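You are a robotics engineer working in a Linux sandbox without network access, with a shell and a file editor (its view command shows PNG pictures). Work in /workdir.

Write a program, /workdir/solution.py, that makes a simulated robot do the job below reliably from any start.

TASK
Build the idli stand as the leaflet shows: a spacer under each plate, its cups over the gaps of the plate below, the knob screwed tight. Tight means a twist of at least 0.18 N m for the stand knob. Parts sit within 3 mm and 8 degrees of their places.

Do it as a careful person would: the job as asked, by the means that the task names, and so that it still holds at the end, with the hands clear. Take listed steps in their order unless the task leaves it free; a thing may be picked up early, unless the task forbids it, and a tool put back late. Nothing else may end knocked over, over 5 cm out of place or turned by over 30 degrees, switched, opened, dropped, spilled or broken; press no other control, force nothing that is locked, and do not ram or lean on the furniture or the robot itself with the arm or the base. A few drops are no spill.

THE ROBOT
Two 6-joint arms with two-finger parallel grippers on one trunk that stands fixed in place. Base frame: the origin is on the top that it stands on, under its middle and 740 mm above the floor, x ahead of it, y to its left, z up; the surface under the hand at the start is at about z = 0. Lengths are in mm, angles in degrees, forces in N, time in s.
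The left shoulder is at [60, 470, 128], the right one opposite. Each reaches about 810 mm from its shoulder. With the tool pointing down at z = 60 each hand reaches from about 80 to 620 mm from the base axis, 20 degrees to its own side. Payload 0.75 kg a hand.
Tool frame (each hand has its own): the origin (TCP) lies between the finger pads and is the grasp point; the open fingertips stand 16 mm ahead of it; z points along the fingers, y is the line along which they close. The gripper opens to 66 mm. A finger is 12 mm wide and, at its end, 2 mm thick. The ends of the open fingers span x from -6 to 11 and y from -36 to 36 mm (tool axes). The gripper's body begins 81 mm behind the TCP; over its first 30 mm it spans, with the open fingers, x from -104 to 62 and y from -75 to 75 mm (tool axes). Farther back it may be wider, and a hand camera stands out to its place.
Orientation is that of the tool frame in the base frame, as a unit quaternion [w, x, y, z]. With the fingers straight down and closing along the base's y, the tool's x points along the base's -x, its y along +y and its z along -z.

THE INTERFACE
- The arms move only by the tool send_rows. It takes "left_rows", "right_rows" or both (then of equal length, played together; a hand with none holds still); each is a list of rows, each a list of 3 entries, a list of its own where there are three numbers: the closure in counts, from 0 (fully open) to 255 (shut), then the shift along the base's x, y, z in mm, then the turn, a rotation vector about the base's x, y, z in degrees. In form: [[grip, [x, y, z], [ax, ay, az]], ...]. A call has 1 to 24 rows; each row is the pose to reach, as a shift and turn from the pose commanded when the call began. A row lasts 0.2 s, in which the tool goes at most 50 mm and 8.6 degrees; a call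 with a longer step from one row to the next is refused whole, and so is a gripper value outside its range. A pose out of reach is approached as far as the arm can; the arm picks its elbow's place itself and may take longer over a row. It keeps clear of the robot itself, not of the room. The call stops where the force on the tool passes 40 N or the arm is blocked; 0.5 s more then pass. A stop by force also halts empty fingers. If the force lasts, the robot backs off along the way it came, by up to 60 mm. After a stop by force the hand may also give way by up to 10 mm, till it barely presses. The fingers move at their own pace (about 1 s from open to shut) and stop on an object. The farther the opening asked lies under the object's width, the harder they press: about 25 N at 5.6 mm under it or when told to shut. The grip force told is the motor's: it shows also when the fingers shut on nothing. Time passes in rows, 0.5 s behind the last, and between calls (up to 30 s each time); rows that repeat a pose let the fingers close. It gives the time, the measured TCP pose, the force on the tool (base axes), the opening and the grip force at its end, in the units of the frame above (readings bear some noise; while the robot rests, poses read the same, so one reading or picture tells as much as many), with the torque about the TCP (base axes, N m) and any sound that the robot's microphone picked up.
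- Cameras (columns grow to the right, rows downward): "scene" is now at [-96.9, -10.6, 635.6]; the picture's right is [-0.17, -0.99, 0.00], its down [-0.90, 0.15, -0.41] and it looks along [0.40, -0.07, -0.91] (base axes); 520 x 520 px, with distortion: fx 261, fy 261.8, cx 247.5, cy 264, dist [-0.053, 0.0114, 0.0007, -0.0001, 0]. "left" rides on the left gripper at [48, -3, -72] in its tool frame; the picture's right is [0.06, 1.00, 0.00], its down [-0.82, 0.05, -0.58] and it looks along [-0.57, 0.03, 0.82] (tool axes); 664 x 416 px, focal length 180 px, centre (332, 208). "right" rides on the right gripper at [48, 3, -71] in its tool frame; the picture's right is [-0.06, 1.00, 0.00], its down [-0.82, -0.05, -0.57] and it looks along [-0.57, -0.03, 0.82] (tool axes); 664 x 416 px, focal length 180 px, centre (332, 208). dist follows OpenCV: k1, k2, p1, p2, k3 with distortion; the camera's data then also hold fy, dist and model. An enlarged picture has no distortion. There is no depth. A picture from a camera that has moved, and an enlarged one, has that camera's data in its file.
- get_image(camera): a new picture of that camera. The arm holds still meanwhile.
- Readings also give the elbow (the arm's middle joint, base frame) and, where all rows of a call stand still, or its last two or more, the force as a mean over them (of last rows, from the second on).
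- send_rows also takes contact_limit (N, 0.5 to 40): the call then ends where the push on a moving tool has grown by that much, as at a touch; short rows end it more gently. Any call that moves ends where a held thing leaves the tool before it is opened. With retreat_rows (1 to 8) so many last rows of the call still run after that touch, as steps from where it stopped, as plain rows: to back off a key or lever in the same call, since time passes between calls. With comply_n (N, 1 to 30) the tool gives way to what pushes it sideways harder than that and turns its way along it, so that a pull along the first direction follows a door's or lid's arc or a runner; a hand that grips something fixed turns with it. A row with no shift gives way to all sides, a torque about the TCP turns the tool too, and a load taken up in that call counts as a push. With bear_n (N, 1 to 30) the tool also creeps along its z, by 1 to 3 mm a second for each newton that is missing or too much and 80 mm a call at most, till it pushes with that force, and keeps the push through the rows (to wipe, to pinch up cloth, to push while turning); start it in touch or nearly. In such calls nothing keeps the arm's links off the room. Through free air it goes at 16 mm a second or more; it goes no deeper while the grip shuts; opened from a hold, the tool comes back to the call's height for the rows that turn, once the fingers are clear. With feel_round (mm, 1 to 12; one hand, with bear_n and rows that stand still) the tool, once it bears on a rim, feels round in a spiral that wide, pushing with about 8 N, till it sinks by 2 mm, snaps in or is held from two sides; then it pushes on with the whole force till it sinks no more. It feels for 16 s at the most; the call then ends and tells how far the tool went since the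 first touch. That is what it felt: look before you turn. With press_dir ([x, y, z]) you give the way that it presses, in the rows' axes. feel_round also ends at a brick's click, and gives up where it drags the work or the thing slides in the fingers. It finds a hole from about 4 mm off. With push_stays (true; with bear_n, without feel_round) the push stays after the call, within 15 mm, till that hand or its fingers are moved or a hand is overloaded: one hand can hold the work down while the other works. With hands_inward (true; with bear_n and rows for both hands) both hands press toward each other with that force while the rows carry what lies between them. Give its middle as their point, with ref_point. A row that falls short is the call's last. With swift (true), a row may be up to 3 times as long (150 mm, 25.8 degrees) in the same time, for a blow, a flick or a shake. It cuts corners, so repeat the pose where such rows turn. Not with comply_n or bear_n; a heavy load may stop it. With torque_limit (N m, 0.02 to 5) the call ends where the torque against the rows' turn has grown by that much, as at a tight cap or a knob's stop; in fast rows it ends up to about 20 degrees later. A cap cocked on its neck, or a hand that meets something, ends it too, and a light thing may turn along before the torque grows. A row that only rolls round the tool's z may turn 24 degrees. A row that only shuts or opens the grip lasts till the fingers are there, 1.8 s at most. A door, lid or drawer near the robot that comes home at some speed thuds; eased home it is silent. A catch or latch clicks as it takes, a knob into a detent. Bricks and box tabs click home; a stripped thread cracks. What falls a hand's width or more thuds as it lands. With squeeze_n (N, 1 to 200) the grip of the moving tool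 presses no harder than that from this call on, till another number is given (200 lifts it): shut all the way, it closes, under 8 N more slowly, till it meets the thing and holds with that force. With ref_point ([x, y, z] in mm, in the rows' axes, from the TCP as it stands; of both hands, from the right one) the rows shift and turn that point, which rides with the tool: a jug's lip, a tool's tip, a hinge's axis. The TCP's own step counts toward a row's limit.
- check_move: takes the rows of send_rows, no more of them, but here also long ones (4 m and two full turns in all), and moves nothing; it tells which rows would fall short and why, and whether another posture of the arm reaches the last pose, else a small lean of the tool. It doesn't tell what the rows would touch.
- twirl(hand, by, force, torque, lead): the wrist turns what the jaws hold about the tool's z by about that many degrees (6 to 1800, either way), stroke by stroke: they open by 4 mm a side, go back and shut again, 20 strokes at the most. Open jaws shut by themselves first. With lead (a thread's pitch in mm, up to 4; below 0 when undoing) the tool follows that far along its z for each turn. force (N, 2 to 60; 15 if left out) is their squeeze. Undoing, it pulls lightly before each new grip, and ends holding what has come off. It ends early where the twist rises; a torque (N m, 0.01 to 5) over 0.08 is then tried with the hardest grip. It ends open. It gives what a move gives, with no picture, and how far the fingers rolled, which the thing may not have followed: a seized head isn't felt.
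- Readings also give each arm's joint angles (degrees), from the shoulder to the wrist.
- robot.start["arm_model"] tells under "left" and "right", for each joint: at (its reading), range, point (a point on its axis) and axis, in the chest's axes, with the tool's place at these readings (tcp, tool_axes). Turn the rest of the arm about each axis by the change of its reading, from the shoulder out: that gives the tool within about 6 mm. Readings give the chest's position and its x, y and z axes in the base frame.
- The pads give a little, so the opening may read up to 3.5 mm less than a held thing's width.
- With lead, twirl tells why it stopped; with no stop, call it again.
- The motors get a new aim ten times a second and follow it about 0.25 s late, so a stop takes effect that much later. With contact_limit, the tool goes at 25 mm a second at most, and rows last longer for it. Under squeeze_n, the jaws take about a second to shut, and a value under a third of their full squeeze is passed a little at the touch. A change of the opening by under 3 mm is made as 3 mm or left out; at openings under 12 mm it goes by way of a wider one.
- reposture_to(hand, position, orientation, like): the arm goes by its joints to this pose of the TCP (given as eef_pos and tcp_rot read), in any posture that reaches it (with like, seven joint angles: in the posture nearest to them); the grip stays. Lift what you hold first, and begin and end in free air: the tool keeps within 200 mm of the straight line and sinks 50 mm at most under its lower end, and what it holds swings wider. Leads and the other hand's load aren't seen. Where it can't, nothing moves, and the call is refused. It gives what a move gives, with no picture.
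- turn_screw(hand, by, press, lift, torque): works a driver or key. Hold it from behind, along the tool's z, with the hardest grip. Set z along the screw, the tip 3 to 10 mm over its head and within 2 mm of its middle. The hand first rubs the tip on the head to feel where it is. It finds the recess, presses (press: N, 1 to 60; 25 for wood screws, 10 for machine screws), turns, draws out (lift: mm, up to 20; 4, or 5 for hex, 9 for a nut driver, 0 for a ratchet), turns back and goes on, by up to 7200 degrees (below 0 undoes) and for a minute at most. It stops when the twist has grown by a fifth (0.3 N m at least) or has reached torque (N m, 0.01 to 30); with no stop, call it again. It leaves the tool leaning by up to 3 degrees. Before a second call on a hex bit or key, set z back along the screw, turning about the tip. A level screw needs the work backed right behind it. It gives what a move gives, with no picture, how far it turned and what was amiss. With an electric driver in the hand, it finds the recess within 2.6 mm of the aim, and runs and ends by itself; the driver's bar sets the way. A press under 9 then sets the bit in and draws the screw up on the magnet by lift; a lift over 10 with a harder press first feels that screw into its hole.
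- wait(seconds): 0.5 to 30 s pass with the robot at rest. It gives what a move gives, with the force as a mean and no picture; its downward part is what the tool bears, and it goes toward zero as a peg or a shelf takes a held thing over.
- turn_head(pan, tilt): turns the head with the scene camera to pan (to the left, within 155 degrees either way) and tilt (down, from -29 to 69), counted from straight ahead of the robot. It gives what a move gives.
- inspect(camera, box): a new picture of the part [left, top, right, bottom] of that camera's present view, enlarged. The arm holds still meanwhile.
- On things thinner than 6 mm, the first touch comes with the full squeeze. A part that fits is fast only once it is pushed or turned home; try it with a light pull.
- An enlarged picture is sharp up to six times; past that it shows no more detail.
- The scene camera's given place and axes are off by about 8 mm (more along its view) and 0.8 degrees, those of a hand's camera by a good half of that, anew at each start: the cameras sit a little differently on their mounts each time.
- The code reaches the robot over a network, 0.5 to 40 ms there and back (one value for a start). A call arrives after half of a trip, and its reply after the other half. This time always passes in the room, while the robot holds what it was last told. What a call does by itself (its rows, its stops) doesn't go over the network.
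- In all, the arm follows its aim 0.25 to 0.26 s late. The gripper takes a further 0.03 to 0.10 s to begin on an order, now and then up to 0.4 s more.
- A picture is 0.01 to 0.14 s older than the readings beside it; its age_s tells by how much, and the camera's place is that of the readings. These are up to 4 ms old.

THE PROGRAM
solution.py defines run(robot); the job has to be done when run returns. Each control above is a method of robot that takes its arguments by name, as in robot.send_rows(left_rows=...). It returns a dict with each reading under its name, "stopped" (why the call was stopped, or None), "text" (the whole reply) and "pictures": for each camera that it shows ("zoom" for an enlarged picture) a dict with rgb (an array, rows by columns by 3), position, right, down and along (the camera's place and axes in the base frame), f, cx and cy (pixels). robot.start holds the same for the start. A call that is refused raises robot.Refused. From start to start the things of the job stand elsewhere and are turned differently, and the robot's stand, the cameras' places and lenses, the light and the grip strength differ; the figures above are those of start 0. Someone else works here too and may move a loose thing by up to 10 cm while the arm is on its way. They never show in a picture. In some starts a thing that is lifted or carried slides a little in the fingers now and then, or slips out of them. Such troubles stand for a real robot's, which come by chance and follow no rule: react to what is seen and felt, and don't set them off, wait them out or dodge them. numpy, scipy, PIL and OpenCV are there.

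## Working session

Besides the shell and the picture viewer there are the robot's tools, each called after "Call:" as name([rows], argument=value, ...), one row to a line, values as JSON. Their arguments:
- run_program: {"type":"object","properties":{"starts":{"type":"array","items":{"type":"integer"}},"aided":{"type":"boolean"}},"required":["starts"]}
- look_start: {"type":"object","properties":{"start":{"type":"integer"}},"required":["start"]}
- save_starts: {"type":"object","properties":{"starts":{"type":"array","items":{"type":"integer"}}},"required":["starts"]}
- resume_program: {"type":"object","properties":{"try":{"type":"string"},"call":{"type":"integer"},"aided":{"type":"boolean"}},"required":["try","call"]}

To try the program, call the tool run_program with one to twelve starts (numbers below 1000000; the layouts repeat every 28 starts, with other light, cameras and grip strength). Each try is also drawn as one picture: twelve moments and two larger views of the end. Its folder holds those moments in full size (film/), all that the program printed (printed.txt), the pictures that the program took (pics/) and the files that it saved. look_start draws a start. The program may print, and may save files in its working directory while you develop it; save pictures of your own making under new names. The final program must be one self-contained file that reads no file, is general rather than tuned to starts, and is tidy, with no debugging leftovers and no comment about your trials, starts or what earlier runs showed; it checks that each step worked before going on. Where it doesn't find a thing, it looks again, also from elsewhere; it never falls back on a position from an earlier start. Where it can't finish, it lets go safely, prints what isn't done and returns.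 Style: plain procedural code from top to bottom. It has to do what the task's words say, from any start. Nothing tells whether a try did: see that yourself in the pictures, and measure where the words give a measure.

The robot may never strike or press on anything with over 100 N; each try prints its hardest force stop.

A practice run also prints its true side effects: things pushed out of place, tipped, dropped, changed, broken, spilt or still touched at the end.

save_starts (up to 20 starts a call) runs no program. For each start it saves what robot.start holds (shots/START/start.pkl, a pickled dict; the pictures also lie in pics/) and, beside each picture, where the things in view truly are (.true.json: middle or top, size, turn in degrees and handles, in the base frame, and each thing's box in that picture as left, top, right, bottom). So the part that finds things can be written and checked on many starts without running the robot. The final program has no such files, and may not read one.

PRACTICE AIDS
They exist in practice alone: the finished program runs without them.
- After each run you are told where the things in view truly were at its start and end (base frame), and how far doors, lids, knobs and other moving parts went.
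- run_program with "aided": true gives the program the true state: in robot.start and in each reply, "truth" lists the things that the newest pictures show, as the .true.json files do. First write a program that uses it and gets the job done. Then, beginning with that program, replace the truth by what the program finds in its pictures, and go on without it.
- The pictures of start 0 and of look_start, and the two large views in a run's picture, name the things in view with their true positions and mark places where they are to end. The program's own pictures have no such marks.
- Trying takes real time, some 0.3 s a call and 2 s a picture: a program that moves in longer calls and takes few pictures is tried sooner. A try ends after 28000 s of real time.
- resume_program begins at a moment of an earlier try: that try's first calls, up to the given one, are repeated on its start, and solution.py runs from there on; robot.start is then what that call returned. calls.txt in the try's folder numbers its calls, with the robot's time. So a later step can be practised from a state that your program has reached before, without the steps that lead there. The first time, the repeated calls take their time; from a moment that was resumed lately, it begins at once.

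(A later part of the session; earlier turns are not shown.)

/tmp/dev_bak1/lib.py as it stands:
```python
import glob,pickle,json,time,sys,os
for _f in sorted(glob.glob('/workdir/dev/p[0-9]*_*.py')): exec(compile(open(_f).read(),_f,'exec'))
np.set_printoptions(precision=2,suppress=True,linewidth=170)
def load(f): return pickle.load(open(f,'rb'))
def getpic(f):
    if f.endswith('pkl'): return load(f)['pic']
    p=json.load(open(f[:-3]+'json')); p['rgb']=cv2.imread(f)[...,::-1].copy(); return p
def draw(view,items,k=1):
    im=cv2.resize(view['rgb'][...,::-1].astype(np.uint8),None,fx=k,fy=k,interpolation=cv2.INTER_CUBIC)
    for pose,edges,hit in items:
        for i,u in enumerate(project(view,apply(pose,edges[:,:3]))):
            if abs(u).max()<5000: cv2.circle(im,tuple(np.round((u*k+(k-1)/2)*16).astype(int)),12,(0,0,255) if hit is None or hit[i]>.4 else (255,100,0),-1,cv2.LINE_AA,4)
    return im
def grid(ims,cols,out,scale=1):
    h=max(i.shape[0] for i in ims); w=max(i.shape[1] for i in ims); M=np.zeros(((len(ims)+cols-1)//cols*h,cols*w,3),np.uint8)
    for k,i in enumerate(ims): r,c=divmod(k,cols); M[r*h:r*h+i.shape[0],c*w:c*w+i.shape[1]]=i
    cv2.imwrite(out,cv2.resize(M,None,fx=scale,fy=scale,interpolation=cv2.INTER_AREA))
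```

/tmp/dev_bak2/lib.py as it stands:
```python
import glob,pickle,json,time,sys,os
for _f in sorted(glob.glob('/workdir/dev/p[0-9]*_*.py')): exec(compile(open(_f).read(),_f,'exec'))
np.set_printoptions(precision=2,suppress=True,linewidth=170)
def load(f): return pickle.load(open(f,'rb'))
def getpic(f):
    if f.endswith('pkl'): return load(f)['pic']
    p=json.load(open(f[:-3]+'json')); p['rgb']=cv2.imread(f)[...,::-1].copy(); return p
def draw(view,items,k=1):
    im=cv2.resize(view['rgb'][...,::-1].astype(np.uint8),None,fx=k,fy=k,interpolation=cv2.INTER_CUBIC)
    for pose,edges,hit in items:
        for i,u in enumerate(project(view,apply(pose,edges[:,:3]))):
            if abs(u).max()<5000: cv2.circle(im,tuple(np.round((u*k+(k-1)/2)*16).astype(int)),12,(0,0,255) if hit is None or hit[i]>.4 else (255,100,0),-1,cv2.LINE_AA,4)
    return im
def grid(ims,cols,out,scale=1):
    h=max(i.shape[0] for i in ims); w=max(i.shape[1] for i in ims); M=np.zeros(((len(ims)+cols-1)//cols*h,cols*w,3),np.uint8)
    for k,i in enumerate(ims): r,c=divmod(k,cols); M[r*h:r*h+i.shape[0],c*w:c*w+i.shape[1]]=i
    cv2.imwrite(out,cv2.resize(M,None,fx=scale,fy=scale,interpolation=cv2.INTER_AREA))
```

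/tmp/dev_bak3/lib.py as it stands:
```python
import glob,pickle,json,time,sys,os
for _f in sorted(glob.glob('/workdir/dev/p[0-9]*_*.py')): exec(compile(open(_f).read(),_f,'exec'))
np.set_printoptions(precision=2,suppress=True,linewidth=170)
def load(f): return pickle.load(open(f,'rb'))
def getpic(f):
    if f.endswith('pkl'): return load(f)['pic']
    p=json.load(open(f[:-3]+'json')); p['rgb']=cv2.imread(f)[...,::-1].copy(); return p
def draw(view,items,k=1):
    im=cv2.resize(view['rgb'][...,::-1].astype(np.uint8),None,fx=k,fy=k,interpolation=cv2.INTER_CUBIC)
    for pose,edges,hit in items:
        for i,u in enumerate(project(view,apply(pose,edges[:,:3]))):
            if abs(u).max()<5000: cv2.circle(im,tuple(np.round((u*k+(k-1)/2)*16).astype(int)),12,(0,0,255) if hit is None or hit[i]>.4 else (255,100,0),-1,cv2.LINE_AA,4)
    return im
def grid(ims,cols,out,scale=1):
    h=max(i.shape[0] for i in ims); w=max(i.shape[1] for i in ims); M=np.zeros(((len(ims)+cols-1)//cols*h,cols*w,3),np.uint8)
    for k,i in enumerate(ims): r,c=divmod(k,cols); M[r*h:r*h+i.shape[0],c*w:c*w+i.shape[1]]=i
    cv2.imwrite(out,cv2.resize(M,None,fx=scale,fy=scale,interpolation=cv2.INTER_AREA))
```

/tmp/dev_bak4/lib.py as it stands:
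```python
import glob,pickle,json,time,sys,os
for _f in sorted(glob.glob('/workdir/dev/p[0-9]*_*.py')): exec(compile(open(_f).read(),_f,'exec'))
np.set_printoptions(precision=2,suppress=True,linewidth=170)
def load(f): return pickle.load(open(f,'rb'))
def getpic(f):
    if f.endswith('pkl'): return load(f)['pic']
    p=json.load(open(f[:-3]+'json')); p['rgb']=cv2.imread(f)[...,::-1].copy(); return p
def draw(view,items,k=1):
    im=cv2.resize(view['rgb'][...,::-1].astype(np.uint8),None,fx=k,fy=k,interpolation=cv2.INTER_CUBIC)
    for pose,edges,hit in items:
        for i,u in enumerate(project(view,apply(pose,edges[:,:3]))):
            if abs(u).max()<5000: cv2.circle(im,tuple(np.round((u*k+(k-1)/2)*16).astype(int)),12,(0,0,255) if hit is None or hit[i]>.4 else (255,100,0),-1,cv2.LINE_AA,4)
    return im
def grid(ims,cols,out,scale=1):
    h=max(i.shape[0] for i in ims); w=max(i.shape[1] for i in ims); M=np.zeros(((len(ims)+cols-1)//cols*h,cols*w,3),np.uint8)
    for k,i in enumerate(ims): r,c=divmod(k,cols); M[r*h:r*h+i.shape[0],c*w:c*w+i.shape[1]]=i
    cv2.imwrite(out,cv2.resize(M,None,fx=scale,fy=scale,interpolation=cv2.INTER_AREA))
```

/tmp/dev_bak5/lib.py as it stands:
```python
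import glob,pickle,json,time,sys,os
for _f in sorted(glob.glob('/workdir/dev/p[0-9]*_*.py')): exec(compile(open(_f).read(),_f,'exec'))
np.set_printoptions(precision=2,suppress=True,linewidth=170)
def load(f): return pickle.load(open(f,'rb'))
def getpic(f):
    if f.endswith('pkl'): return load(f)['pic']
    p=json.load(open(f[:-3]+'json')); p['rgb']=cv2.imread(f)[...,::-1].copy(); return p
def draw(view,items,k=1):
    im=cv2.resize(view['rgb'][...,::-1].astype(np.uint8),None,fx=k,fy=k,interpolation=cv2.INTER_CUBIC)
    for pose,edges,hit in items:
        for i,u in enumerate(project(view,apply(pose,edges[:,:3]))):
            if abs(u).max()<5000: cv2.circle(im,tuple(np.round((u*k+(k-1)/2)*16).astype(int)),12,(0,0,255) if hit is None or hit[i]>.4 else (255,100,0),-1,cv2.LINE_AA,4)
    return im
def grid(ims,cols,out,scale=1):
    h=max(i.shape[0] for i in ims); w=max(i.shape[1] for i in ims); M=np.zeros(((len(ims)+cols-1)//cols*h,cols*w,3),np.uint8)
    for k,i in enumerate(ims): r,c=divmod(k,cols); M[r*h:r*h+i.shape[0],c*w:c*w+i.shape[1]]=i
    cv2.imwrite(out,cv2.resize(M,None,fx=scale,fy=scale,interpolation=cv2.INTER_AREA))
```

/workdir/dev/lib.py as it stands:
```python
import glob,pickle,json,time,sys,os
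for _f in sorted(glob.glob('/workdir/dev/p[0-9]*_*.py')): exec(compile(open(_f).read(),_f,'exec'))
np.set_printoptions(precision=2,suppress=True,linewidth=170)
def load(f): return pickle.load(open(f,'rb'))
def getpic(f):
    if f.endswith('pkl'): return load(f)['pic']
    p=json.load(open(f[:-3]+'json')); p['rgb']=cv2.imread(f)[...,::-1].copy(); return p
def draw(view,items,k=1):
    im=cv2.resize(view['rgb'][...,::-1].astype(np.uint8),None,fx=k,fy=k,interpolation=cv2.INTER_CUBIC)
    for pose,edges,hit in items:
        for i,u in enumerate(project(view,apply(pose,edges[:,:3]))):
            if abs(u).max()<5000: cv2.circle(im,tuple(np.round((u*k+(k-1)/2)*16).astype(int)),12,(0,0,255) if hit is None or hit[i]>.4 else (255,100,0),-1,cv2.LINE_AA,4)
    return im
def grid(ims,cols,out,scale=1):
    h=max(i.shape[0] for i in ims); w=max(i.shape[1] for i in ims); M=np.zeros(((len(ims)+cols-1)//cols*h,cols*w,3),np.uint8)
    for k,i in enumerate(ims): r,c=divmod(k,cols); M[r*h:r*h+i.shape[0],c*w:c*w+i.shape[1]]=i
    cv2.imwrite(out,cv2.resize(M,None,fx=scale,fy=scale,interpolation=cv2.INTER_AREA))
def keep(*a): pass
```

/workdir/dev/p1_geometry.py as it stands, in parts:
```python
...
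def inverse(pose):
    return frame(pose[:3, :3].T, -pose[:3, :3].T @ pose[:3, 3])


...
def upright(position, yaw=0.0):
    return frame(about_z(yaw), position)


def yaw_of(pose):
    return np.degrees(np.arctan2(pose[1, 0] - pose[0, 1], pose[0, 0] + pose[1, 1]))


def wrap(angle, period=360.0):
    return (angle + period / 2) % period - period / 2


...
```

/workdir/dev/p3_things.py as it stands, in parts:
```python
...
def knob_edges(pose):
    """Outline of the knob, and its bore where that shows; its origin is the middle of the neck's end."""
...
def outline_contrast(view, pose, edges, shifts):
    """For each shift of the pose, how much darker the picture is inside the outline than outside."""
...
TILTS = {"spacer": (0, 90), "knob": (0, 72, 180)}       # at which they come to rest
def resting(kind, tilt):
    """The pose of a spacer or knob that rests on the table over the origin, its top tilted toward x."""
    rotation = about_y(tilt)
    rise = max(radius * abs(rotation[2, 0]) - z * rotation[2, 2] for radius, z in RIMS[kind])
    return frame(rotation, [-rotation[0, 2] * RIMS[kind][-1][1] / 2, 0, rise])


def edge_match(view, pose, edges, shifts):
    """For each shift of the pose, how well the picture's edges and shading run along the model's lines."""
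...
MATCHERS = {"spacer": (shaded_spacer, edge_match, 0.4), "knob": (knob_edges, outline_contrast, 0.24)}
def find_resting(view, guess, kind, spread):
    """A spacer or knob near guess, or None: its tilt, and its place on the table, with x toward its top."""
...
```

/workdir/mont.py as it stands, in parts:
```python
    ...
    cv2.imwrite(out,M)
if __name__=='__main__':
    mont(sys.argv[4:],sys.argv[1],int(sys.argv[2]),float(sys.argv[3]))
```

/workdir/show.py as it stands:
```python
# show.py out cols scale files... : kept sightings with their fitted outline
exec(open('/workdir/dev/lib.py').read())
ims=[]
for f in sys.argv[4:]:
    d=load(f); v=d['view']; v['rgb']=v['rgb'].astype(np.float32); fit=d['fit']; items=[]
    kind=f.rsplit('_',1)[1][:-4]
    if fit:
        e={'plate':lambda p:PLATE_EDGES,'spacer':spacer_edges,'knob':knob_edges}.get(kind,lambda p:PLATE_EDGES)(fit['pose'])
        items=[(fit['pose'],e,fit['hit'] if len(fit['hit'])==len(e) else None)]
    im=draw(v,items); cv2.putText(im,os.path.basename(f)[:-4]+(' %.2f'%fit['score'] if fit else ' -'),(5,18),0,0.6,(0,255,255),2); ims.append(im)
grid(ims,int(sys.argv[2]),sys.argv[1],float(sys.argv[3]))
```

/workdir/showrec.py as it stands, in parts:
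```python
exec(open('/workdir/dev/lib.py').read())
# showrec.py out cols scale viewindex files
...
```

```bash
cd /workdir; cat > showr.py <<'E'
# showr.py out cols scale files... : resting fits
exec(open('/workdir/dev/lib.py').read())
ims=[]
for f in sys.argv[4:]:
    d=load(f); v=d['view']; v['rgb']=v['rgb'].astype(np.float32); fit=d['fit']; items=[]
    kind=d['search'].get('kind','knob')
    if fit:
        p=fit['pose']@resting(kind,fit['tilt']); items=[(p,MATCHERS[kind][0](p),None)]
    im=draw(v,items)[:,130:-130]; im=(255*(im/255.)**0.6).astype(np.uint8); cv2.putText(im,os.path.basename(f)[:-4]+(' %.2f'%fit['score'] if fit else ' -'),(5,18),0,0.6,(0,255,255),2); ims.append(im)
grid(ims,int(sys.argv[2]),sys.argv[1],float(sys.argv[3]))
E
python3 showr.py /tmp/s1.png 3 0.9 runs/035_start254/k159* runs/035_start254/k16[0-4]*; sed -n '1,/^def resting/p' dev/p3_things.py | sed -n '/^def spacer_edges/,$p'; grep -n "^def outline_contrast" -A22 dev/*.py
```

```text
def spacer_edges(pose):
    """Top face, bore and outline of a spacer; its origin is the middle of its underside."""
    eye = inverse(pose)[:3, 3]
    if eye[2] < SPACER_HEIGHT + 0.15 * np.hypot(*eye[:2]):
        return cylinder_outline(pose, SPACER_RADIUS, 0.2, SPACER_HEIGHT - 0.2)
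    bore = circle((SPACER_HEIGHT - 1.15) * UP, 4.5, 32, 0.7)
    rise = eye - bore[:, :3]
    clear = np.linalg.norm(bore[:, :2] + rise[:, :2] * 1.15 / rise[:, 2:], axis=1) < 5.4
    shoulder = circle((SPACER_HEIGHT - 0.45) * UP, 9.0, 60, 0.5)
    near = shoulder[:, :2] @ unit(eye[:2]) > -2
    return np.vstack([FACE_EDGES, bore[clear], shoulder[near],
                      cylinder_outline(pose, 9.0, 0.45, SPACER_HEIGHT - 0.45, 0.5, (True, False))])


def find_spacer(view, guess, spread=12, depth=0.12, lean=2.0):
    """A spacer's pose in the camera's frame near guess, or None."""
    top = frame(position=SPACER_HEIGHT * UP)
    tilts = [(0, 0)] + [1.5 * lean * heading(angle)[:2] for angle in range(0, 360, 60) if lean > 3]
    poses = [guess @ top @ frame(turn([x, y, 0])) for x, y in tilts]
    sizes = 1.025 ** np.arange(-round(depth / 0.025), round(depth / 0.025) + 1)
    places = search_edges(view, poses, FACE_EDGES, spread, 0.35, [0], sizes)
    fits = [fit_edges(view, place @ inverse(top), spacer_edges, (0.6, 0.4, 0.3, 0.2, 0.2), (10, lean))
            for place in places[:7]]
    fit = max(fits, key=lambda each: each["score"])
    return fit if fit["score"] > 0.4 else None


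def bore_contrast(view, pose):
    """How clearly the dark gap between the rod and a bore shows at a pose in the camera's frame."""
    tone = np.log(view["rgb"].mean(2) + 10)
    x, y, _ = inverse(pose)[:3, 3]
    outward = np.array([heading(np.degrees(np.arctan2(y, x)) + angle) for angle in range(-120, 121, 10)])
    shifts = np.mgrid[-1.5:2:0.5, -1.5:2:0.5, 0:1].reshape(3, -1, 1).transpose(1, 2, 0)
    rings = [sample(tone, project(view, apply(pose, radius * outward + shifts)))
             for radius in (3.8, 4.4, 5.0, 6.8, 7.6)]
    gap, face = np.min(rings[:3], 0), np.min(rings[3:], 0)
    return np.clip(face - gap, -0.3, 0.6).mean(1).max()


# ---------------------------------------------------------------- spacers and knobs that may have fallen over

RIMS = {"spacer": [(SPACER_RADIUS, 0), (SPACER_RADIUS, SPACER_HEIGHT)],
        "knob": [(KNOB_NECK_RADIUS, 0), (KNOB_RADIUS, KNOB_NECK), (KNOB_RADIUS, KNOB_RIM), (8, KNOB_HEIGHT)]}
TILTS = {"spacer": (0, 90), "knob": (0, 72, 180)}       # at which they come to rest


def resting(kind, tilt):
dev/p3_things.py:60:def outline_contrast(view, pose, edges, shifts):
dev/p3_things.py-61-    """For each shift of the pose, how much darker the picture is inside the outline than outside."""
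dev/p3_things.py-62-    _, normals, _ = edge_normals(view, pose, edges)
dev/p3_things.py-63-    points = apply(pose, edges[:, :3])
dev/p3_things.py-64-    scale = view["f"] / points[:, 2].mean()
dev/p3_things.py-65-    tone = np.log(cv2.GaussianBlur(view["rgb"].mean(2), (0, 0), max(0.4 * scale, 0.5)) + 15)
dev/p3_things.py-66-    pixels = project(view, points + shifts[:, None])
dev/p3_things.py-67-    inner, outer = (sample(tone, pixels + side * scale * normals) for side in (-1, 1))
dev/p3_things.py-68-    return (np.clip(outer - inner, -0.6, 0.6) * inside(view, pixels)) @ edges[:, 6] / edges[:, 6].sum()
dev/p3_things.py-69-
dev/p3_things.py-70-
dev/p3_things.py-71-def search_dark(view, pose, edges, across, along):
dev/p3_things.py-72-    """Shift pose, across and along the sight, till the outline best encloses something black."""
dev/p3_things.py-73-    axes = align(UP, unit(apply(pose, edges[:, :3]).mean(0)))
dev/p3_things.py-74-    shifts = np.mgrid[-across:across + 1, -across:across + 1, -along:along + 1:2].reshape(3, -1).T @ axes.T
dev/p3_things.py-75-    return shifted(pose, shifts[outline_contrast(view, pose, edges, shifts).argmax()])
dev/p3_things.py-76-
dev/p3_things.py-77-
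dev/p3_things.py-78-def find_fingers(view, guess):
dev/p3_things.py-79-    """The tool's pose in the frame of its camera, from the open fingertips."""
dev/p3_things.py-80-    edges = finger_edges()
dev/p3_things.py-81-    pose = search_dark(view, guess, edges, 12, 20)
dev/p3_things.py-82-    fit = fit_edges(view, pose, edges, (2, 1.5, 1, 0.6, 0.4), (20, 0.3))
```

View /tmp/s1.png

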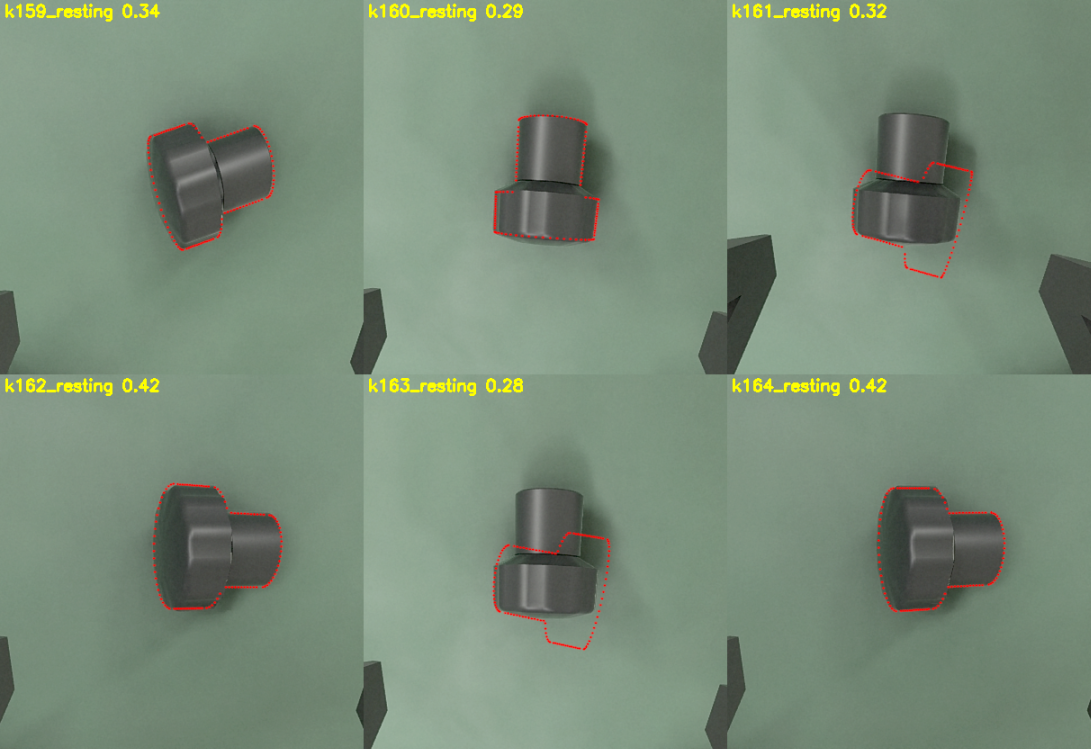

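```bash
cd /workdir; grep -n "^def edge_field" -A16 dev/*.py; sed -n '/^def knob_edges/,/^def outline_contrast/p' dev/p3_things.py;  sed -n '/^def cylinder_outline/,/^def knob_edges/p' dev/p3_things.py | head -30; cat > /tmp/t12.py <<'E'
exec(open('/workdir/dev/lib.py').read())
import builtins
from multiprocessing import Pool
print=lambda *a:None
files=[]
for f in sorted(glob.glob('/workdir/runs/0[23]*/k*_resting.pkl')):
    if '035_start254' in f and int(os.path.basename(f)[1:4])>170: continue
    files.append(f)
def both(view,pose,edges,shifts): return outline_contrast(view,pose,edges,shifts)+0.6*edge_match(view,pose,edges,shifts)
def one(f):
    d=load(f)
    if d['search'].get('kind')!='knob': return None
    v=d['view']; v['rgb']=v['rgb'].astype(np.float32)
    out=[]
    for m in (outline_contrast,edge_match,both):
        MATCHERS['knob']=(knob_edges,m,-1)
        fit=find_resting(v,inverse(v['pose'])@d['guess'],**d['search'])
        p=v['pose']@fit['pose']; out.append((fit['tilt'],round(float(fit['score']),2),p[:2,3].round(1),round(yaw_of(p))))
    return f,out
if __name__=='__main__':
    with Pool(os.cpu_count()) as P: R=[r for r in P.map(one,files,chunksize=4) if r]
    pickle.dump(R,open('/tmp/R12.pkl','wb')); builtins.print(len(R))
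E
nproc; time OMP_NUM_THREADS=1 python3 /tmp/t12.py
```

```text
dev/p2_edges.py:127:def edge_field(image, valid, blur):
dev/p2_edges.py-128-    """Edge directions (as doubled angles) with their strength levelled out."""
dev/p2_edges.py-129-    tone = 40 * np.log(image + 25)
dev/p2_edges.py-130-    gx, gy = (cv2.Scharr(tone, cv2.CV_32F, *axis) / 32 for axis in ((1, 0), (0, 1)))
dev/p2_edges.py-131-    xx, yy, xy = (gx * gx).sum(2), (gy * gy).sum(2), (gx * gy).sum(2)
dev/p2_edges.py-132-    gain = valid / (cv2.GaussianBlur(xx + yy, (0, 0), 1.2) + 3)
dev/p2_edges.py-133-    field = np.stack([(xx - yy) * gain, 2 * xy * gain], -1).astype(np.float32)
dev/p2_edges.py-134-    return cv2.GaussianBlur(field, (0, 0), blur)
dev/p2_edges.py-135-
dev/p2_edges.py-136-
dev/p2_edges.py-137-def search_edges(view, poses, edges, spread, step, yaws, sizes):
dev/p2_edges.py-138-    """Coarse search round each of the poses; gives the best places, the best first."""
dev/p2_edges.py-139-    radius = int(np.ceil(np.hypot(edges[:, 0], edges[:, 1]).max() * max(sizes) / step)) + 1
dev/p2_edges.py-140-    stencils = []
dev/p2_edges.py-141-    for yaw in yaws:
dev/p2_edges.py-142-        points, along = (edges[:, k:k + 3] @ about_z(yaw).T for k in (0, 3))
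dev/p2_edges.py-143-        marks = np.stack([along[:, 1] ** 2 - along[:, 0] ** 2, -2 * along[:, 0] * along[:, 1]], 1)
def knob_edges(pose):
    """Outline of the knob, and its bore where that shows; its origin is the middle of the neck's end."""
    neck = cylinder_outline(pose, KNOB_NECK_RADIUS, 0, KNOB_NECK - 2, 1.0, (True, False))
    head = cylinder_outline(pose, KNOB_RADIUS, KNOB_NECK, KNOB_RIM, 0.5)
    head[abs(head[:, 5]) > 0.5, 6] = 0.15
    parts = [uncovered(pose, neck, KNOB_RADIUS + 0.5, KNOB_NECK, KNOB_RIM + 1),
             uncovered(pose, head, KNOB_NECK_RADIUS + 0.5, 0, KNOB_NECK)]
    if unit(inverse(pose)[:3, 3])[2] < -0.5:
        parts.append(circle(0 * UP, ROD_RADIUS, 24, 0.6) * [1, 1, 1, -1, -1, -1, 1, 1])
    edges = np.vstack(parts)
    edges[:, 7] = -1
    return edges


def outline_contrast(view, pose, edges, shifts):
def cylinder_outline(pose, radius, low, high, weight=1.0, ends=(True, True)):
    """Outline of a cylinder along z, as the camera sees it."""
    eye = inverse(pose)[:3, 3]
    parts = []
    for height, outward, wanted in ((low, -1, ends[0]), (high, 1, ends[1])):
        ring = circle(height * UP, radius, 48, weight)
        side_shows = ring[:, :2] @ eye[:2] > radius ** 2
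        face_shows = (eye[2] - height) * outward > 0
        ring[:, 3:6] *= 1 if eye[2] > height else -1
        parts.append(ring[wanted & (side_shows != face_shows)])
    if np.hypot(*eye[:2]) > radius:
        toward = np.degrees(np.arctan2(eye[1], eye[0]))
        half = np.degrees(np.arccos(radius / np.hypot(*eye[:2])))
        right, left = radius * heading(toward + half), radius * heading(toward - half)
        parts += [line(right + low * UP, right + high * UP, 14, weight),
                  line(left + high * UP, left + low * UP, 14, weight)]
    return np.vstack(parts)


def uncovered(pose, edges, radius, low, high):
    """Those edge points that the camera doesn't see in line with a cylinder along z."""
    sights = unit(inverse(pose)[:3, 3] - edges[:, :3])
    x, y, z = (edges[:, :3] + np.arange(-40, 41)[:, None, None] * sights).T
    return edges[~((np.hypot(x, y) < radius) & (z > low) & (z < high)).any(1)]


def knob_edges(pose):
2
242
real	3m14.522s
user	5m51.303s
sys	0m29.801s
```

```bash
cd /workdir; cat > /tmp/t13.py <<'E'
exec(open('/workdir/dev/lib.py').read())
R=load('/tmp/R12.pkl')
def same(a,b): return a[0]==b[0] and np.linalg.norm(a[2]-b[2])<2.5 and (a[0]%180==0 or abs(wrap(a[3]-b[3]))<13)
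agree=[r for r in R if same(r[1][0],r[1][1]) and same(r[1][0],r[1][2])]
print(len(agree),len(R))
for k in range(3): print(np.percentile([r[1][k][1] for r in agree],[0,1,5,50,100]))
for f,o in R:
    if not(same(o[0],o[1]) and same(o[0],o[2])): print(f[14:-12],[(a[0],a[1],a[2].round().tolist(),a[3]) for a in o])
E
python3 /tmp/t13.py
```

```text
186 242
[0.17 0.24 0.26 0.44 0.57]
[0.26 0.4  0.47 0.9  1.05]
[0.31 0.48 0.54 0.96 1.19]
029_start169/k130 [(72, 0.3, [390.0, 234.0], 98), (72, 0.47, [393.0, 233.0], 86), (72, 0.57, [393.0, 233.0], 86)]
029_start169/k132 [(72, 0.24, [394.0, 260.0], -151), (72, 0.55, [388.0, 254.0], -58), (72, 0.47, [388.0, 254.0], -58)]
029_start169/k133 [(72, 0.35, [398.0, 273.0], -139), (72, 0.63, [391.0, 267.0], 35), (72, 0.68, [398.0, 273.0], -139)]
029_start169/k135 [(72, 0.33, [390.0, 265.0], 176), (72, 0.57, [392.0, 267.0], 44), (72, 0.71, [390.0, 264.0], 179)]
029_start179/k122 [(72, 0.29, [223.0, -310.0], 93), (72, 0.86, [231.0, -319.0], -9), (72, 0.91, [231.0, -319.0], -9)]
034_start252/k292 [(72, 0.21, [-12.0, -284.0], -42), (72, 0.44, [-7.0, -277.0], -42), (72, 0.46, [-7.0, -277.0], -42)]
034_start254/k091 [(72, 0.3, [506.0, -177.0], 9), (72, 0.42, [496.0, -173.0], 114), (72, 0.55, [506.0, -178.0], 6)]
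034_start254/k149 [(0, 0.01, [530.0, -190.0], 9), (72, 0.03, [527.0, -190.0], -114), (72, 0.02, [531.0, -193.0], -96)]
034_start254/k154 [(0, 0.31, [486.0, -144.0], 0), (72, 0.49, [490.0, -147.0], 9), (72, 0.6, [490.0, -147.0], 12)]
034_start254/k155 [(0, 0.01, [507.0, -154.0], 0), (72, 0.03, [474.0, -151.0], -6), (0, 0.01, [507.0, -154.0], 0)]
034_start254/k158 [(0, 0.01, [506.0, -153.0], 0), (72, 0.03, [473.0, -151.0], -3), (0, 0.02, [506.0, -153.0], 0)]
034_start254/k161 [(0, 0.01, [507.0, -154.0], 0), (0, 0.03, [505.0, -123.0], 0), (0, 0.02, [506.0, -152.0], 0)]
034_start254/k164 [(0, 0.01, [507.0, -155.0], 0), (0, 0.04, [506.0, -125.0], 0), (0, 0.01, [506.0, -125.0], 0)]
034_start254/k167 [(0, 0.01, [507.0, -154.0], 0), (72, 0.03, [474.0, -151.0], 0), (0, 0.01, [507.0, -127.0], 0)]
034_start254/k170 [(72, 0.01, [507.0, -146.0], 6), (0, 0.03, [507.0, -125.0], 0), (72, 0.01, [504.0, -159.0], -78)]
034_start254/k173 [(0, 0.01, [507.0, -154.0], 0), (0, 0.03, [505.0, -122.0], 0), (72, 0.01, [506.0, -148.0], 33)]
034_start254/k176 [(0, 0.01, [505.0, -154.0], 0), (72, 0.03, [474.0, -144.0], 0), (0, 0.02, [506.0, -153.0], 0)]
034_start254/k179 [(0, 0.01, [507.0, -154.0], 0), (0, 0.03, [507.0, -125.0], 0), (0, 0.01, [507.0, -154.0], 0)]
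034_start254/k182 [(0, 0.01, [506.0, -153.0], 0), (72, 0.03, [473.0, -152.0], 0), (0, 0.02, [507.0, -153.0], 0)]
034_start254/k185 [(0, 0.01, [506.0, -154.0], 0), (72, 0.03, [474.0, -150.0], -3), (72, 0.01, [506.0, -146.0], 30)]
034_start257/k121 [(72, 0.21, [278.0, -156.0], 27), (72, 0.28, [316.0, -167.0], 75), (72, 0.34, [282.0, -154.0], 72)]
034_start262/k196 [(0, 0.06, [208.0, 56.0], -18), (72, 0.11, [193.0, 63.0], 171), (0, 0.07, [208.0, 56.0], -18)]
034_start262/k204 [(0, 0.01, [304.0, 334.0], -138), (72, 0.02, [279.0, 298.0], 120), (72, 0.01, [310.0, 320.0], -3)]
034_start262/k209 [(72, 0.19, [651.0, -464.0], 36), (72, 0.38, [659.0, -475.0], 39), (72, 0.42, [658.0, -474.0], 39)]
034_start262/k217 [(180, 0.07, [210.0, 54.0], -15), (72, 0.1, [175.0, 67.0], 33), (180, 0.1, [210.0, 54.0], -15)]
034_start262/k229 [(180, 0.08, [203.0, 54.0], -18), (72, 0.11, [200.0, 66.0], 39), (180, 0.11, [205.0, 54.0], -18)]
034_start262/k241 [(0, 0.06, [210.0, 56.0], -18), (72, 0.12, [202.0, 66.0], 39), (0, 0.08, [204.0, 57.0], -18)]
034_start262/k248 [(72, 0.22, [291.0, 324.0], -138), (72, 0.4, [267.0, 320.0], -75), (72, 0.45, [267.0, 320.0], -75)]
034_start262/k254 [(0, 0.06, [209.0, 56.0], -18), (72, 0.13, [206.0, 66.0], 33), (0, 0.08, [201.0, 57.0], -18)]
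034_start262/k265 [(0, 0.26, [187.0, 72.0], 0), (72, 0.48, [194.0, 82.0], -15), (72, 0.54, [194.0, 82.0], -15)]
034_start262/k266 [(180, 0.08, [188.0, 54.0], 0), (72, 0.1, [202.0, 65.0], 30), (180, 0.12, [174.0, 52.0], 0)]
034_start262/k274 [(72, 0.01, [315.0, 328.0], -12), (72, 0.01, [306.0, 318.0], -108), (72, 0.01, [310.0, 316.0], 72)]
034_start262/k286 [(0, 0.05, [211.0, 57.0], -18), (72, 0.13, [204.0, 68.0], 39), (72, 0.05, [204.0, 68.0], 39)]
034_start262/k294 [(0, 0.01, [305.0, 335.0], -141), (0, 0.01, [306.0, 314.0], -141), (0, 0.01, [305.0, 335.0], -141)]
034_start262/k306 [(180, 0.08, [209.0, 53.0], -18), (72, 0.13, [201.0, 67.0], 45), (180, 0.11, [207.0, 54.0], -18)]
034_start262/k311 [(72, 0.19, [653.0, -464.0], 42), (72, 0.36, [665.0, -478.0], 39), (72, 0.41, [660.0, -473.0], 39)]
034_start262/k319 [(0, 0.06, [208.0, 56.0], -18), (72, 0.12, [202.0, 68.0], 48), (0, 0.08, [203.0, 57.0], -18)]
034_start263/k162 [(72, 0.16, [250.0, -35.0], -48), (72, 0.22, [252.0, -36.0], -162), (72, 0.29, [260.0, -37.0], -36)]
034_start263/k165 [(72, 0.17, [252.0, -37.0], -48), (72, 0.23, [251.0, -33.0], -177), (72, 0.29, [260.0, -37.0], -36)]
034_start263/k168 [(72, 0.16, [249.0, -35.0], -48), (72, 0.23, [250.0, -34.0], -39), (72, 0.3, [260.0, -37.0], -36)]
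034_start263/k171 [(72, 0.17, [250.0, -36.0], -48), (72, 0.23, [249.0, -33.0], -36), (72, 0.3, [259.0, -36.0], -36)]
034_start263/k174 [(72, 0.17, [246.0, -34.0], -51), (72, 0.25, [251.0, -34.0], -36), (72, 0.31, [260.0, -37.0], -39)]
034_start263/k177 [(72, 0.16, [248.0, -35.0], -48), (72, 0.25, [251.0, -34.0], -36), (72, 0.31, [259.0, -36.0], -36)]
034_start263/k180 [(72, 0.17, [244.0, -34.0], -51), (72, 0.24, [252.0, -35.0], -168), (72, 0.31, [259.0, -36.0], -36)]
034_start263/k186 [(72, 0.17, [260.0, -37.0], -42), (72, 0.24, [248.0, -34.0], -42), (72, 0.31, [260.0, -37.0], -42)]
034_start263/k189 [(72, 0.17, [251.0, -36.0], -48), (72, 0.26, [259.0, -36.0], -36), (72, 0.32, [259.0, -36.0], -36)]
034_start263/k192 [(72, 0.17, [246.0, -34.0], -48), (72, 0.26, [250.0, -34.0], -174), (72, 0.29, [250.0, -36.0], -162)]
034_start263/k195 [(72, 0.17, [250.0, -35.0], -48), (72, 0.23, [254.0, -34.0], -33), (72, 0.29, [259.0, -36.0], -36)]
035_start254/k161 [(72, 0.32, [309.0, 151.0], -39), (72, 0.84, [313.0, 161.0], -126), (72, 0.81, [313.0, 161.0], -126)]
035_start254/k163 [(72, 0.28, [310.0, 152.0], -39), (72, 0.75, [313.0, 160.0], -126), (72, 0.73, [313.0, 161.0], -126)]
035_start254/k165 [(72, 0.29, [310.0, 152.0], -39), (72, 0.76, [313.0, 160.0], -126), (72, 0.72, [313.0, 161.0], -126)]
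035_start254/k167 [(72, 0.28, [309.0, 152.0], -45), (72, 0.76, [313.0, 161.0], -126), (72, 0.74, [313.0, 160.0], -126)]
035_start258/k142 [(72, 0.35, [392.0, 73.0], 48), (72, 0.77, [386.0, 77.0], -135), (72, 0.75, [386.0, 77.0], -135)]
035_start258/k144 [(72, 0.33, [374.0, 69.0], 135), (72, 0.81, [385.0, 76.0], -138), (72, 0.87, [386.0, 76.0], -135)]
035_start260/k169 [(72, 0.29, [274.0, 198.0], 161), (72, 0.51, [275.0, 201.0], 146), (72, 0.59, [275.0, 201.0], 146)]
035_start263/k209 [(72, 0.3, [353.0, -116.0], 179), (72, 0.52, [354.0, -119.0], -166), (72, 0.61, [354.0, -119.0], -166)]
```

```bash
cd /workdir; cat > /tmp/t14.py <<'E'
exec(open('/workdir/dev/lib.py').read())
print=lambda *a:None
names="029_start169/k130 029_start169/k132 029_start169/k133 029_start169/k135 029_start179/k122 034_start254/k091 034_start254/k154 034_start262/k265 034_start262/k248 034_start262/k209 035_start258/k142 035_start258/k144 035_start260/k169 035_start263/k209 034_start252/k292 034_start263/k189".split()
def both(view,pose,edges,shifts): return outline_contrast(view,pose,edges,shifts)+0.6*edge_match(view,pose,edges,shifts)
MATCHERS['knob']=(knob_edges,both,-1)
ims=[]
for n in names:
    d=load('/workdir/runs/'+n+'_resting.pkl'); v=d['view']; v['rgb']=v['rgb'].astype(np.float32)
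    fit=find_resting(v,inverse(v['pose'])@d['guess'],**d['search'])
    p=fit['pose']@resting('knob',fit['tilt'])
    im=draw(v,[(p,knob_edges(p),None)])[:,130:-130]; im=(255*(im/255.)**0.6).astype(np.uint8); cv2.putText(im,n+' %.2f'%fit['score'],(5,18),0,0.7,(0,255,255),2); ims.append(im)
grid(ims,4,'/tmp/s1.png',0.7)
E
python3 /tmp/t14.py
```

```text
(no output)
```

View /tmp/s1.png

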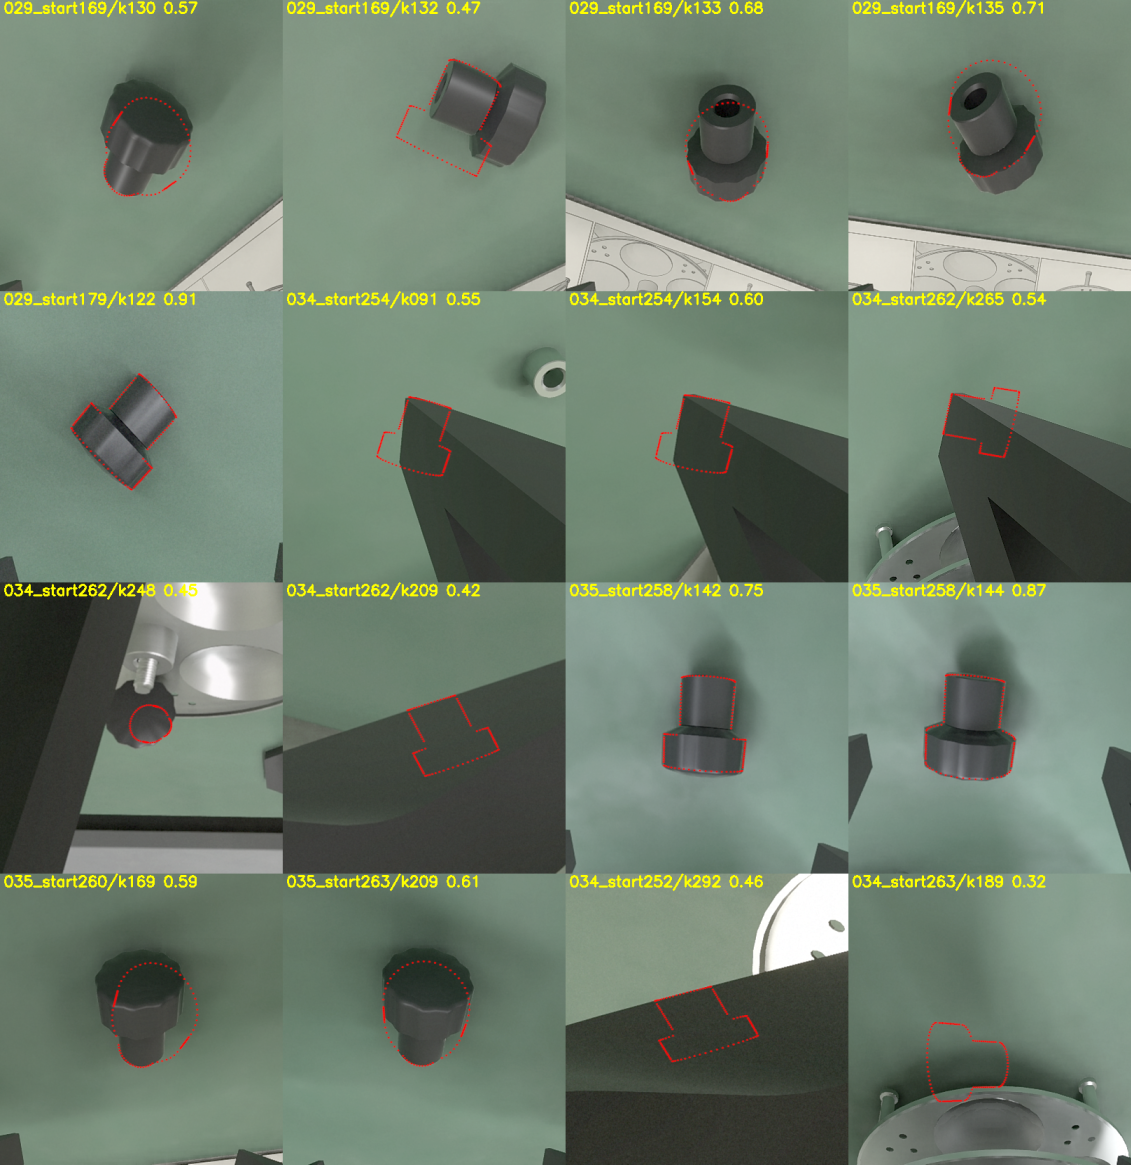

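```bash
cd /workdir; cat > /tmp/t15.py <<'E'
exec(open('/workdir/dev/lib.py').read())
import builtins
print=lambda *a:None
R=load('/tmp/R12.pkl')
def both(view,pose,edges,shifts): return outline_contrast(view,pose,edges,shifts)+0.6*edge_match(view,pose,edges,shifts)
MATCHERS['knob']=(knob_edges,both,-1)
seen={}
for f,o in R:
    if o[2][0]!=72 or o[2][1]<0.46 or '034_' in f: continue
    key=f.split('/')[3]; seen[key]=seen.get(key,0)+1
    if seen[key]>3: continue
    d=load(f); v=d['view']; v['rgb']=v['rgb'].astype(np.float32); sc=[]
    for t in (64,72,81,90,100,112):
        TILTS['knob']=(t,)
        g=upright([*o[2][2],0])
        fit=find_resting(v,inverse(v['pose'])@g,'knob',10); sc.append(round(float(fit['score']),2))
    builtins.print(f[14:-12],sc,(64,72,81,90,100,112)[np.argmax(sc)])
E
time python3 /tmp/t15.py
```

```text
029_start169/k030 [0.85, 0.97, 0.9, 0.64, 0.54, 0.52] 72
029_start169/k031 [0.91, 1.01, 0.91, 0.68, 0.54, 0.49] 72
029_start169/k127 [0.78, 0.83, 0.91, 1.02, 0.85, 0.76] 90
029_start171/k125 [0.8, 0.82, 0.81, 0.72, 0.62, 0.59] 72
029_start171/k126 [1.06, 1.13, 0.88, 0.69, 0.54, 0.61] 72
029_start171/k127 [1.07, 1.13, 0.87, 0.66, 0.47, 0.53] 72
029_start172/k154 [0.81, 0.92, 0.79, 0.69, 0.66, 0.56] 72
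029_start172/k155 [1.05, 1.12, 0.92, 0.73, 0.6, 0.6] 72
029_start172/k156 [1.06, 1.12, 0.9, 0.71, 0.55, 0.56] 72
029_start174/k122 [0.94, 0.87, 0.79, 0.74, 0.66, 0.5] 64
029_start174/k123 [1.09, 1.13, 0.89, 0.71, 0.59, 0.61] 72
029_start174/k124 [1.08, 1.14, 0.92, 0.73, 0.54, 0.58] 72
029_start176/k119 [0.61, 0.85, 0.71, 0.63, 0.49, 0.54] 72
029_start176/k120 [1.03, 1.11, 0.87, 0.69, 0.59, 0.58] 72
029_start176/k121 [1.04, 1.1, 0.88, 0.67, 0.54, 0.54] 72
029_start178/k122 [0.81, 0.89, 0.79, 0.7, 0.73, 0.52] 72
029_start178/k123 [1.04, 1.12, 0.92, 0.72, 0.56, 0.6] 72
029_start178/k124 [1.0, 1.13, 0.89, 0.69, 0.5, 0.53] 72
029_start179/k122 [0.95, 0.9, 0.86, 0.75, 0.63, 0.54] 64
029_start179/k123 [0.93, 1.0, 0.8, 0.79, 0.77, 0.79] 72
029_start179/k124 [1.04, 1.1, 0.9, 0.73, 0.6, 0.61] 72
029_start181/k117 [0.93, 1.07, 0.85, 0.69, 0.7, 0.75] 72
029_start181/k118 [0.98, 1.11, 0.91, 0.66, 0.53, 0.61] 72
029_start181/k119 [0.99, 1.08, 0.89, 0.68, 0.49, 0.54] 72
035_start252/k147 [0.87, 0.85, 0.86, 1.04, 0.94, 0.62] 90
035_start252/k148 [0.86, 0.86, 0.9, 1.04, 0.91, 0.61] 90
035_start252/k149 [0.82, 0.88, 0.9, 1.08, 0.89, 0.59] 90
035_start253/k169 [0.99, 1.07, 0.8, 0.57, 0.42, 0.44] 72
035_start253/k170 [0.86, 1.05, 0.72, 0.55, 0.47, 0.45] 72
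035_start253/k171 [0.73, 0.95, 0.78, 0.51, 0.51, 0.42] 72
035_start254/k158 [0.74, 0.79, 0.58, 0.5, 0.5, 0.61] 72
035_start254/k159 [0.75, 0.83, 0.6, 0.52, 0.55, 0.6] 72
035_start254/k160 [0.83, 0.73, 0.55, 0.55, 0.58, 0.67] 64
035_start258/k141 [0.88, 0.87, 0.65, 0.49, 0.61, 0.59] 64
035_start258/k142 [0.84, 0.75, 0.8, 0.69, 0.59, 0.52] 64
035_start258/k143 [0.68, 0.74, 0.76, 0.69, 0.58, 0.48] 81
035_start260/k162 [0.68, 0.77, 0.92, 1.01, 0.81, 0.73] 90
035_start260/k163 [0.52, 0.65, 0.88, 1.02, 0.78, 0.52] 90
035_start260/k164 [0.49, 0.48, 0.74, 1.06, 0.69, 0.37] 90
035_start263/k199 [0.66, 0.77, 0.87, 0.92, 0.74, 0.61] 90
035_start263/k200 [0.77, 0.89, 1.0, 1.06, 0.81, 0.75] 90
035_start263/k201 [0.72, 0.87, 1.04, 1.15, 0.88, 0.7] 90
real	1m21.329s
user	1m20.967s
sys	0m0.147s
```

```bash
cd /workdir; for s in 252 260 263 258; do echo == $s; grep -E "^right (knob|rescue knob)|examined knob|^knob" runs/035_start$s/log.txt | cut -c1-100; done; cat > /tmp/t16.py <<'E'
exec(open('/workdir/dev/lib.py').read())
import builtins
print=lambda *a:None
def both(view,pose,edges,shifts): return outline_contrast(view,pose,edges,shifts)+0.6*edge_match(view,pose,edges,shifts)
MATCHERS['knob']=(knob_edges,both,-1)
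T=(72,90,105,120,135,150,180)
for n in "029_start169/k130 029_start169/k132 029_start169/k133 029_start169/k135 035_start260/k169 035_start263/k209".split():
    d=load('/workdir/runs/'+n+'_resting.pkl'); v=d['view']; v['rgb']=v['rgb'].astype(np.float32); sc=[]
    for t in T:
        TILTS['knob']=(t,)
        fit=find_resting(v,inverse(v['pose'])@d['guess'],'knob',20); sc.append(round(float(fit['score']),2))
    builtins.print(n,sc,T[np.argmax(sc)])
E
python3 /tmp/t16.py
```

```text
== 252
right rescue knob right 0 [229. -18. 135.] 0 0.0 [ 353. -159.   29.] 1.6
  examined knob 72 [ 2.8 -2.7 -0. ] 24
right knob right 0 24 72 72 [ 310. -200.] -3 31.1
  examined knob 72 [ 0.5  0.2 -0. ] 0
  examined knob 72 [ 0.  0. -0.] 3
  examined knob 72 [ 1. -0.  0.] -3
right knob right -37 -6 72 -2 [ 310. -200.] 77 0.7
  examined knob 72 [-1.  -0.4 -0. ] 6
  examined knob 72 [-0.5 -0.  -0. ] 0
  examined knob 0 [-0.1 -5.1 -0. ] 0
knob right 0 47 73 0.3 t 543.1 call 390
== 260
right rescue knob left -30 [217.  32.  71.] 0 3.0 [279. 161.  26.] 2.0
  examined knob 180 [4.5 2.5 0. ] 0
right knob left 37 290 -180 -106 [230. 200.] -8 0.6
  examined knob 180 [0. 0. 0.] 0
  examined knob 180 [ 0.  -0.5  0. ] 0
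  examined knob 72 [-0.2  2.   0. ] 174
right knob left 30 346 -72 -5 [230. 200.] -8 2.4
  examined knob 72 [ 3.9 -1.   0. ] 3
  examined knob 72 [ 2.4 -1.   0. ] 0
  examined knob 72 [-20.1  -5.8   0. ] -165
right knob left -8 7 -72 -72 [270. 200.] -22 31.9
  examined knob 72 [0.8 1.6 0. ] 6
  examined knob 72 [ 0.7 -0.9  0. ] 0
  examined knob 72 [-0.7 -0.3  0. ] -180
right knob left 37 338 -72 2 [230. 200.] -8 0.7
  examined knob 72 [ 4.8 -1.4  0. ] 3
  examined knob 72 [-4.9  1.2  0. ] 3
  examined knob 0 [6.7 1.1 0. ] 0
knob left 8 -58 -105 0.6 t 560.7 call 401
== 263
right rescue knob left 37 [278.  97.  36.] 0 3.0 [430. -36.  29.] 1.7
  examined knob 180 [ 8.  -0.5 -0. ] 0
right knob right 37 70 -180 -106 [ 350. -120.] -20 1.2
  examined knob 180 [ 0.  0. -0.] 0
  examined knob 180 [ 0.   0.5 -0. ] 0
  examined knob 72 [-0.2  3.2 -0. ] -171
right knob right -8 349 -72 -72 [ 350. -120.] 20 31.4
  examined knob 72 [ 0.5 -0.6 -0. ] -9
  examined knob 72 [ 0.5 -0.2 -0. ] 3
  examined knob 72 [ 8.  -1.5 -0. ] 174
right knob right -8 354 -72 -72 [ 350. -120.] 20 31.5
  examined knob 72 [ 0.2 -0.9 -0. ] -9
  examined knob 72 [ 1.1  0.2 -0. ] 0
  examined knob 72 [-0.6  0.3 -0. ] 180
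right knob right 37 20 -72 2 [ 350. -120.] -20 0.8
  examined knob 72 [ 3.9  4.1 -0. ] -21
right knob right 37 359 -72 2 [ 350. -120.] -20 6.4
  examined knob 72 [ 0.5 -3.   0. ] 6
  examined knob 72 [-6.  -0.6  0. ] 9
  examined knob 0 [ 6.2  2.6 -0. ] 0
knob right 15 50 68 1.0 t 677.6 call 507
== 258
right rescue knob left 22 [249.   2. 139.] 0 1.6 [389.  81.  30.] 1.1
  examined knob 72 [9.4 3.4 0. ] -135
right knob left 8 -135 72 72 [230. 240.] -44 38.3
  examined knob 72 [ 5.3 -3.9  0. ] -177
right knob left 8 228 -72 -72 [390.  80.] -80 32.4
  examined knob 72 [-1.  -0.4  0. ] 0
  examined knob 72 [-17.1  -4.1   0. ] 87
right knob left 30 315 -72 -5 [270. 160.] -6 3.5
  examined knob 72 [13.4  9.2  0. ] 87
right rescue knob left 0 [388.  78.  16.] 0 0.0 [272. 157.  29.] 1.4
  examined knob 72 [8.2 5.  0. ] -144
right knob left 0 -144 72 72 [230. 200.] -28 32.4
  examined knob 72 [-0.4 -0.3  0. ] 0
  examined knob 72 [0.4 0.3 0. ] 0
  examined knob 72 [-3.4 -3.3  0. ] 0
right knob left -37 -28 72 -2 [230. 200.] -88 0.6
  examined knob 72 [-0.2 -0.4 -0. ] 0
  examined knob 72 [ 0.2  0.4 -0. ] 0
  examined knob 0 [-3.4 -2.6 -0. ] 0
knob left 8 -58 -92 0.5 t 547.7 call 395
029_start169/k130 [0.57, 1.11, 0.71, 0.49, 0.53, 0.58, 0.39] 90
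029_start169/k132 [0.47, 0.54, 0.52, 0.45, 0.38, 0.33, 0.24] 90
029_start169/k133 [0.68, 0.95, 0.91, 0.62, 0.49, 0.6, 0.41] 90
029_start169/k135 [0.71, 0.98, 0.89, 0.47, 0.52, 0.56, 0.4] 90
035_start260/k169 [0.59, 1.05, 0.65, 0.45, 0.4, 0.51, 0.51] 90
035_start263/k209 [0.61, 1.03, 0.65, 0.46, 0.42, 0.47, 0.57] 90
```

```bash
cd /workdir; sed -n 34,62p runs/035_start253/log.txt | cut -c1-200; sed -n 48,62p runs/035_start253/calls.txt | cut -c1-200; python3 show.py /tmp/s1.png 2 0.8 runs/035_start253/k024* runs/035_start253/k025*; ls runs/035_start253/film | head -20
```

```text
     k024_spacer (0.42, None)
  saw spacer [1.35 1.07 1.89] 0.53
     k025_spacer (0.58, None)
  saw spacer [ 0.17 -0.42  0.  ] 0.3
  above [ -5.5 -15.4 -35.7  -4.7   2.    0.2]
Trouble something holds the hand off the spacer
     k026_plate (0.77, 12)
     k027_plate (0.76, 12)
     k028_plate (0.68, 12)
survey [('p', [140.0, -242.0]), ('p', [126.0, 281.0]), ('p', [421.0, -303.0]), ('k', [391.0, 100.0]), ('s', [287.0, 321.0]), ('s', [298.0, 262.0]), ('s', [247.0, -97.0])] [[477.0, 495.0], [481.0, 73.0
  slanted [126. 280.  12.] 0 0.85
  slanted [ 142. -240.   12.] 0 0.79
  slanted [ 418. -300.   12.] 0 0.78
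  slanted [265.  -4.  34.] 0 0.73
  slanted [571. 217.  81.] 64 0.41
  slanted [515. 162.  49.] 32 0.4
  slanted [538. 257.  27.] 16 0.4
  slanted [  62. -441.   27.] 16 0.39
  slanted [ 63. 433.  38.] 24 0.39
  slanted [529. 320.  67.] 48 0.39
     k029_plate (0.76, 12)
  caught? [126. 281.  12.] 0 317
     k030_plate None
     k031_plate (0.79, 12)
  caught? [ 141. -242.   12.] 0 273
     k032_plate None
     k033_plate (0.67, 12)
  caught? [ 421. -303.   12.] 0 337
     k034_plate (0.77, 12)
48 44.4 s inspect
49 45.0 s inspect
50 49.7 s send_rows
51 49.7 s inspect
52 50.2 s inspect
53 54.1 s send_rows
54 59.0 s send_rows
55 59.0 s inspect
56 60.3 s send_rows
57 60.3 s inspect
58 61.9 s send_rows
59 66.9 s send_rows
60 66.9 s inspect
61 66.9 s inspect
62 66.9 s inspect
00_0s.png
01_23s.png
02_50s.png
03_96s.png
04_123s.png
05_166s.png
06_208s.png
07_260s.png
08_325s.png
09_445s.png
10_552s.png
11_665s.png
```

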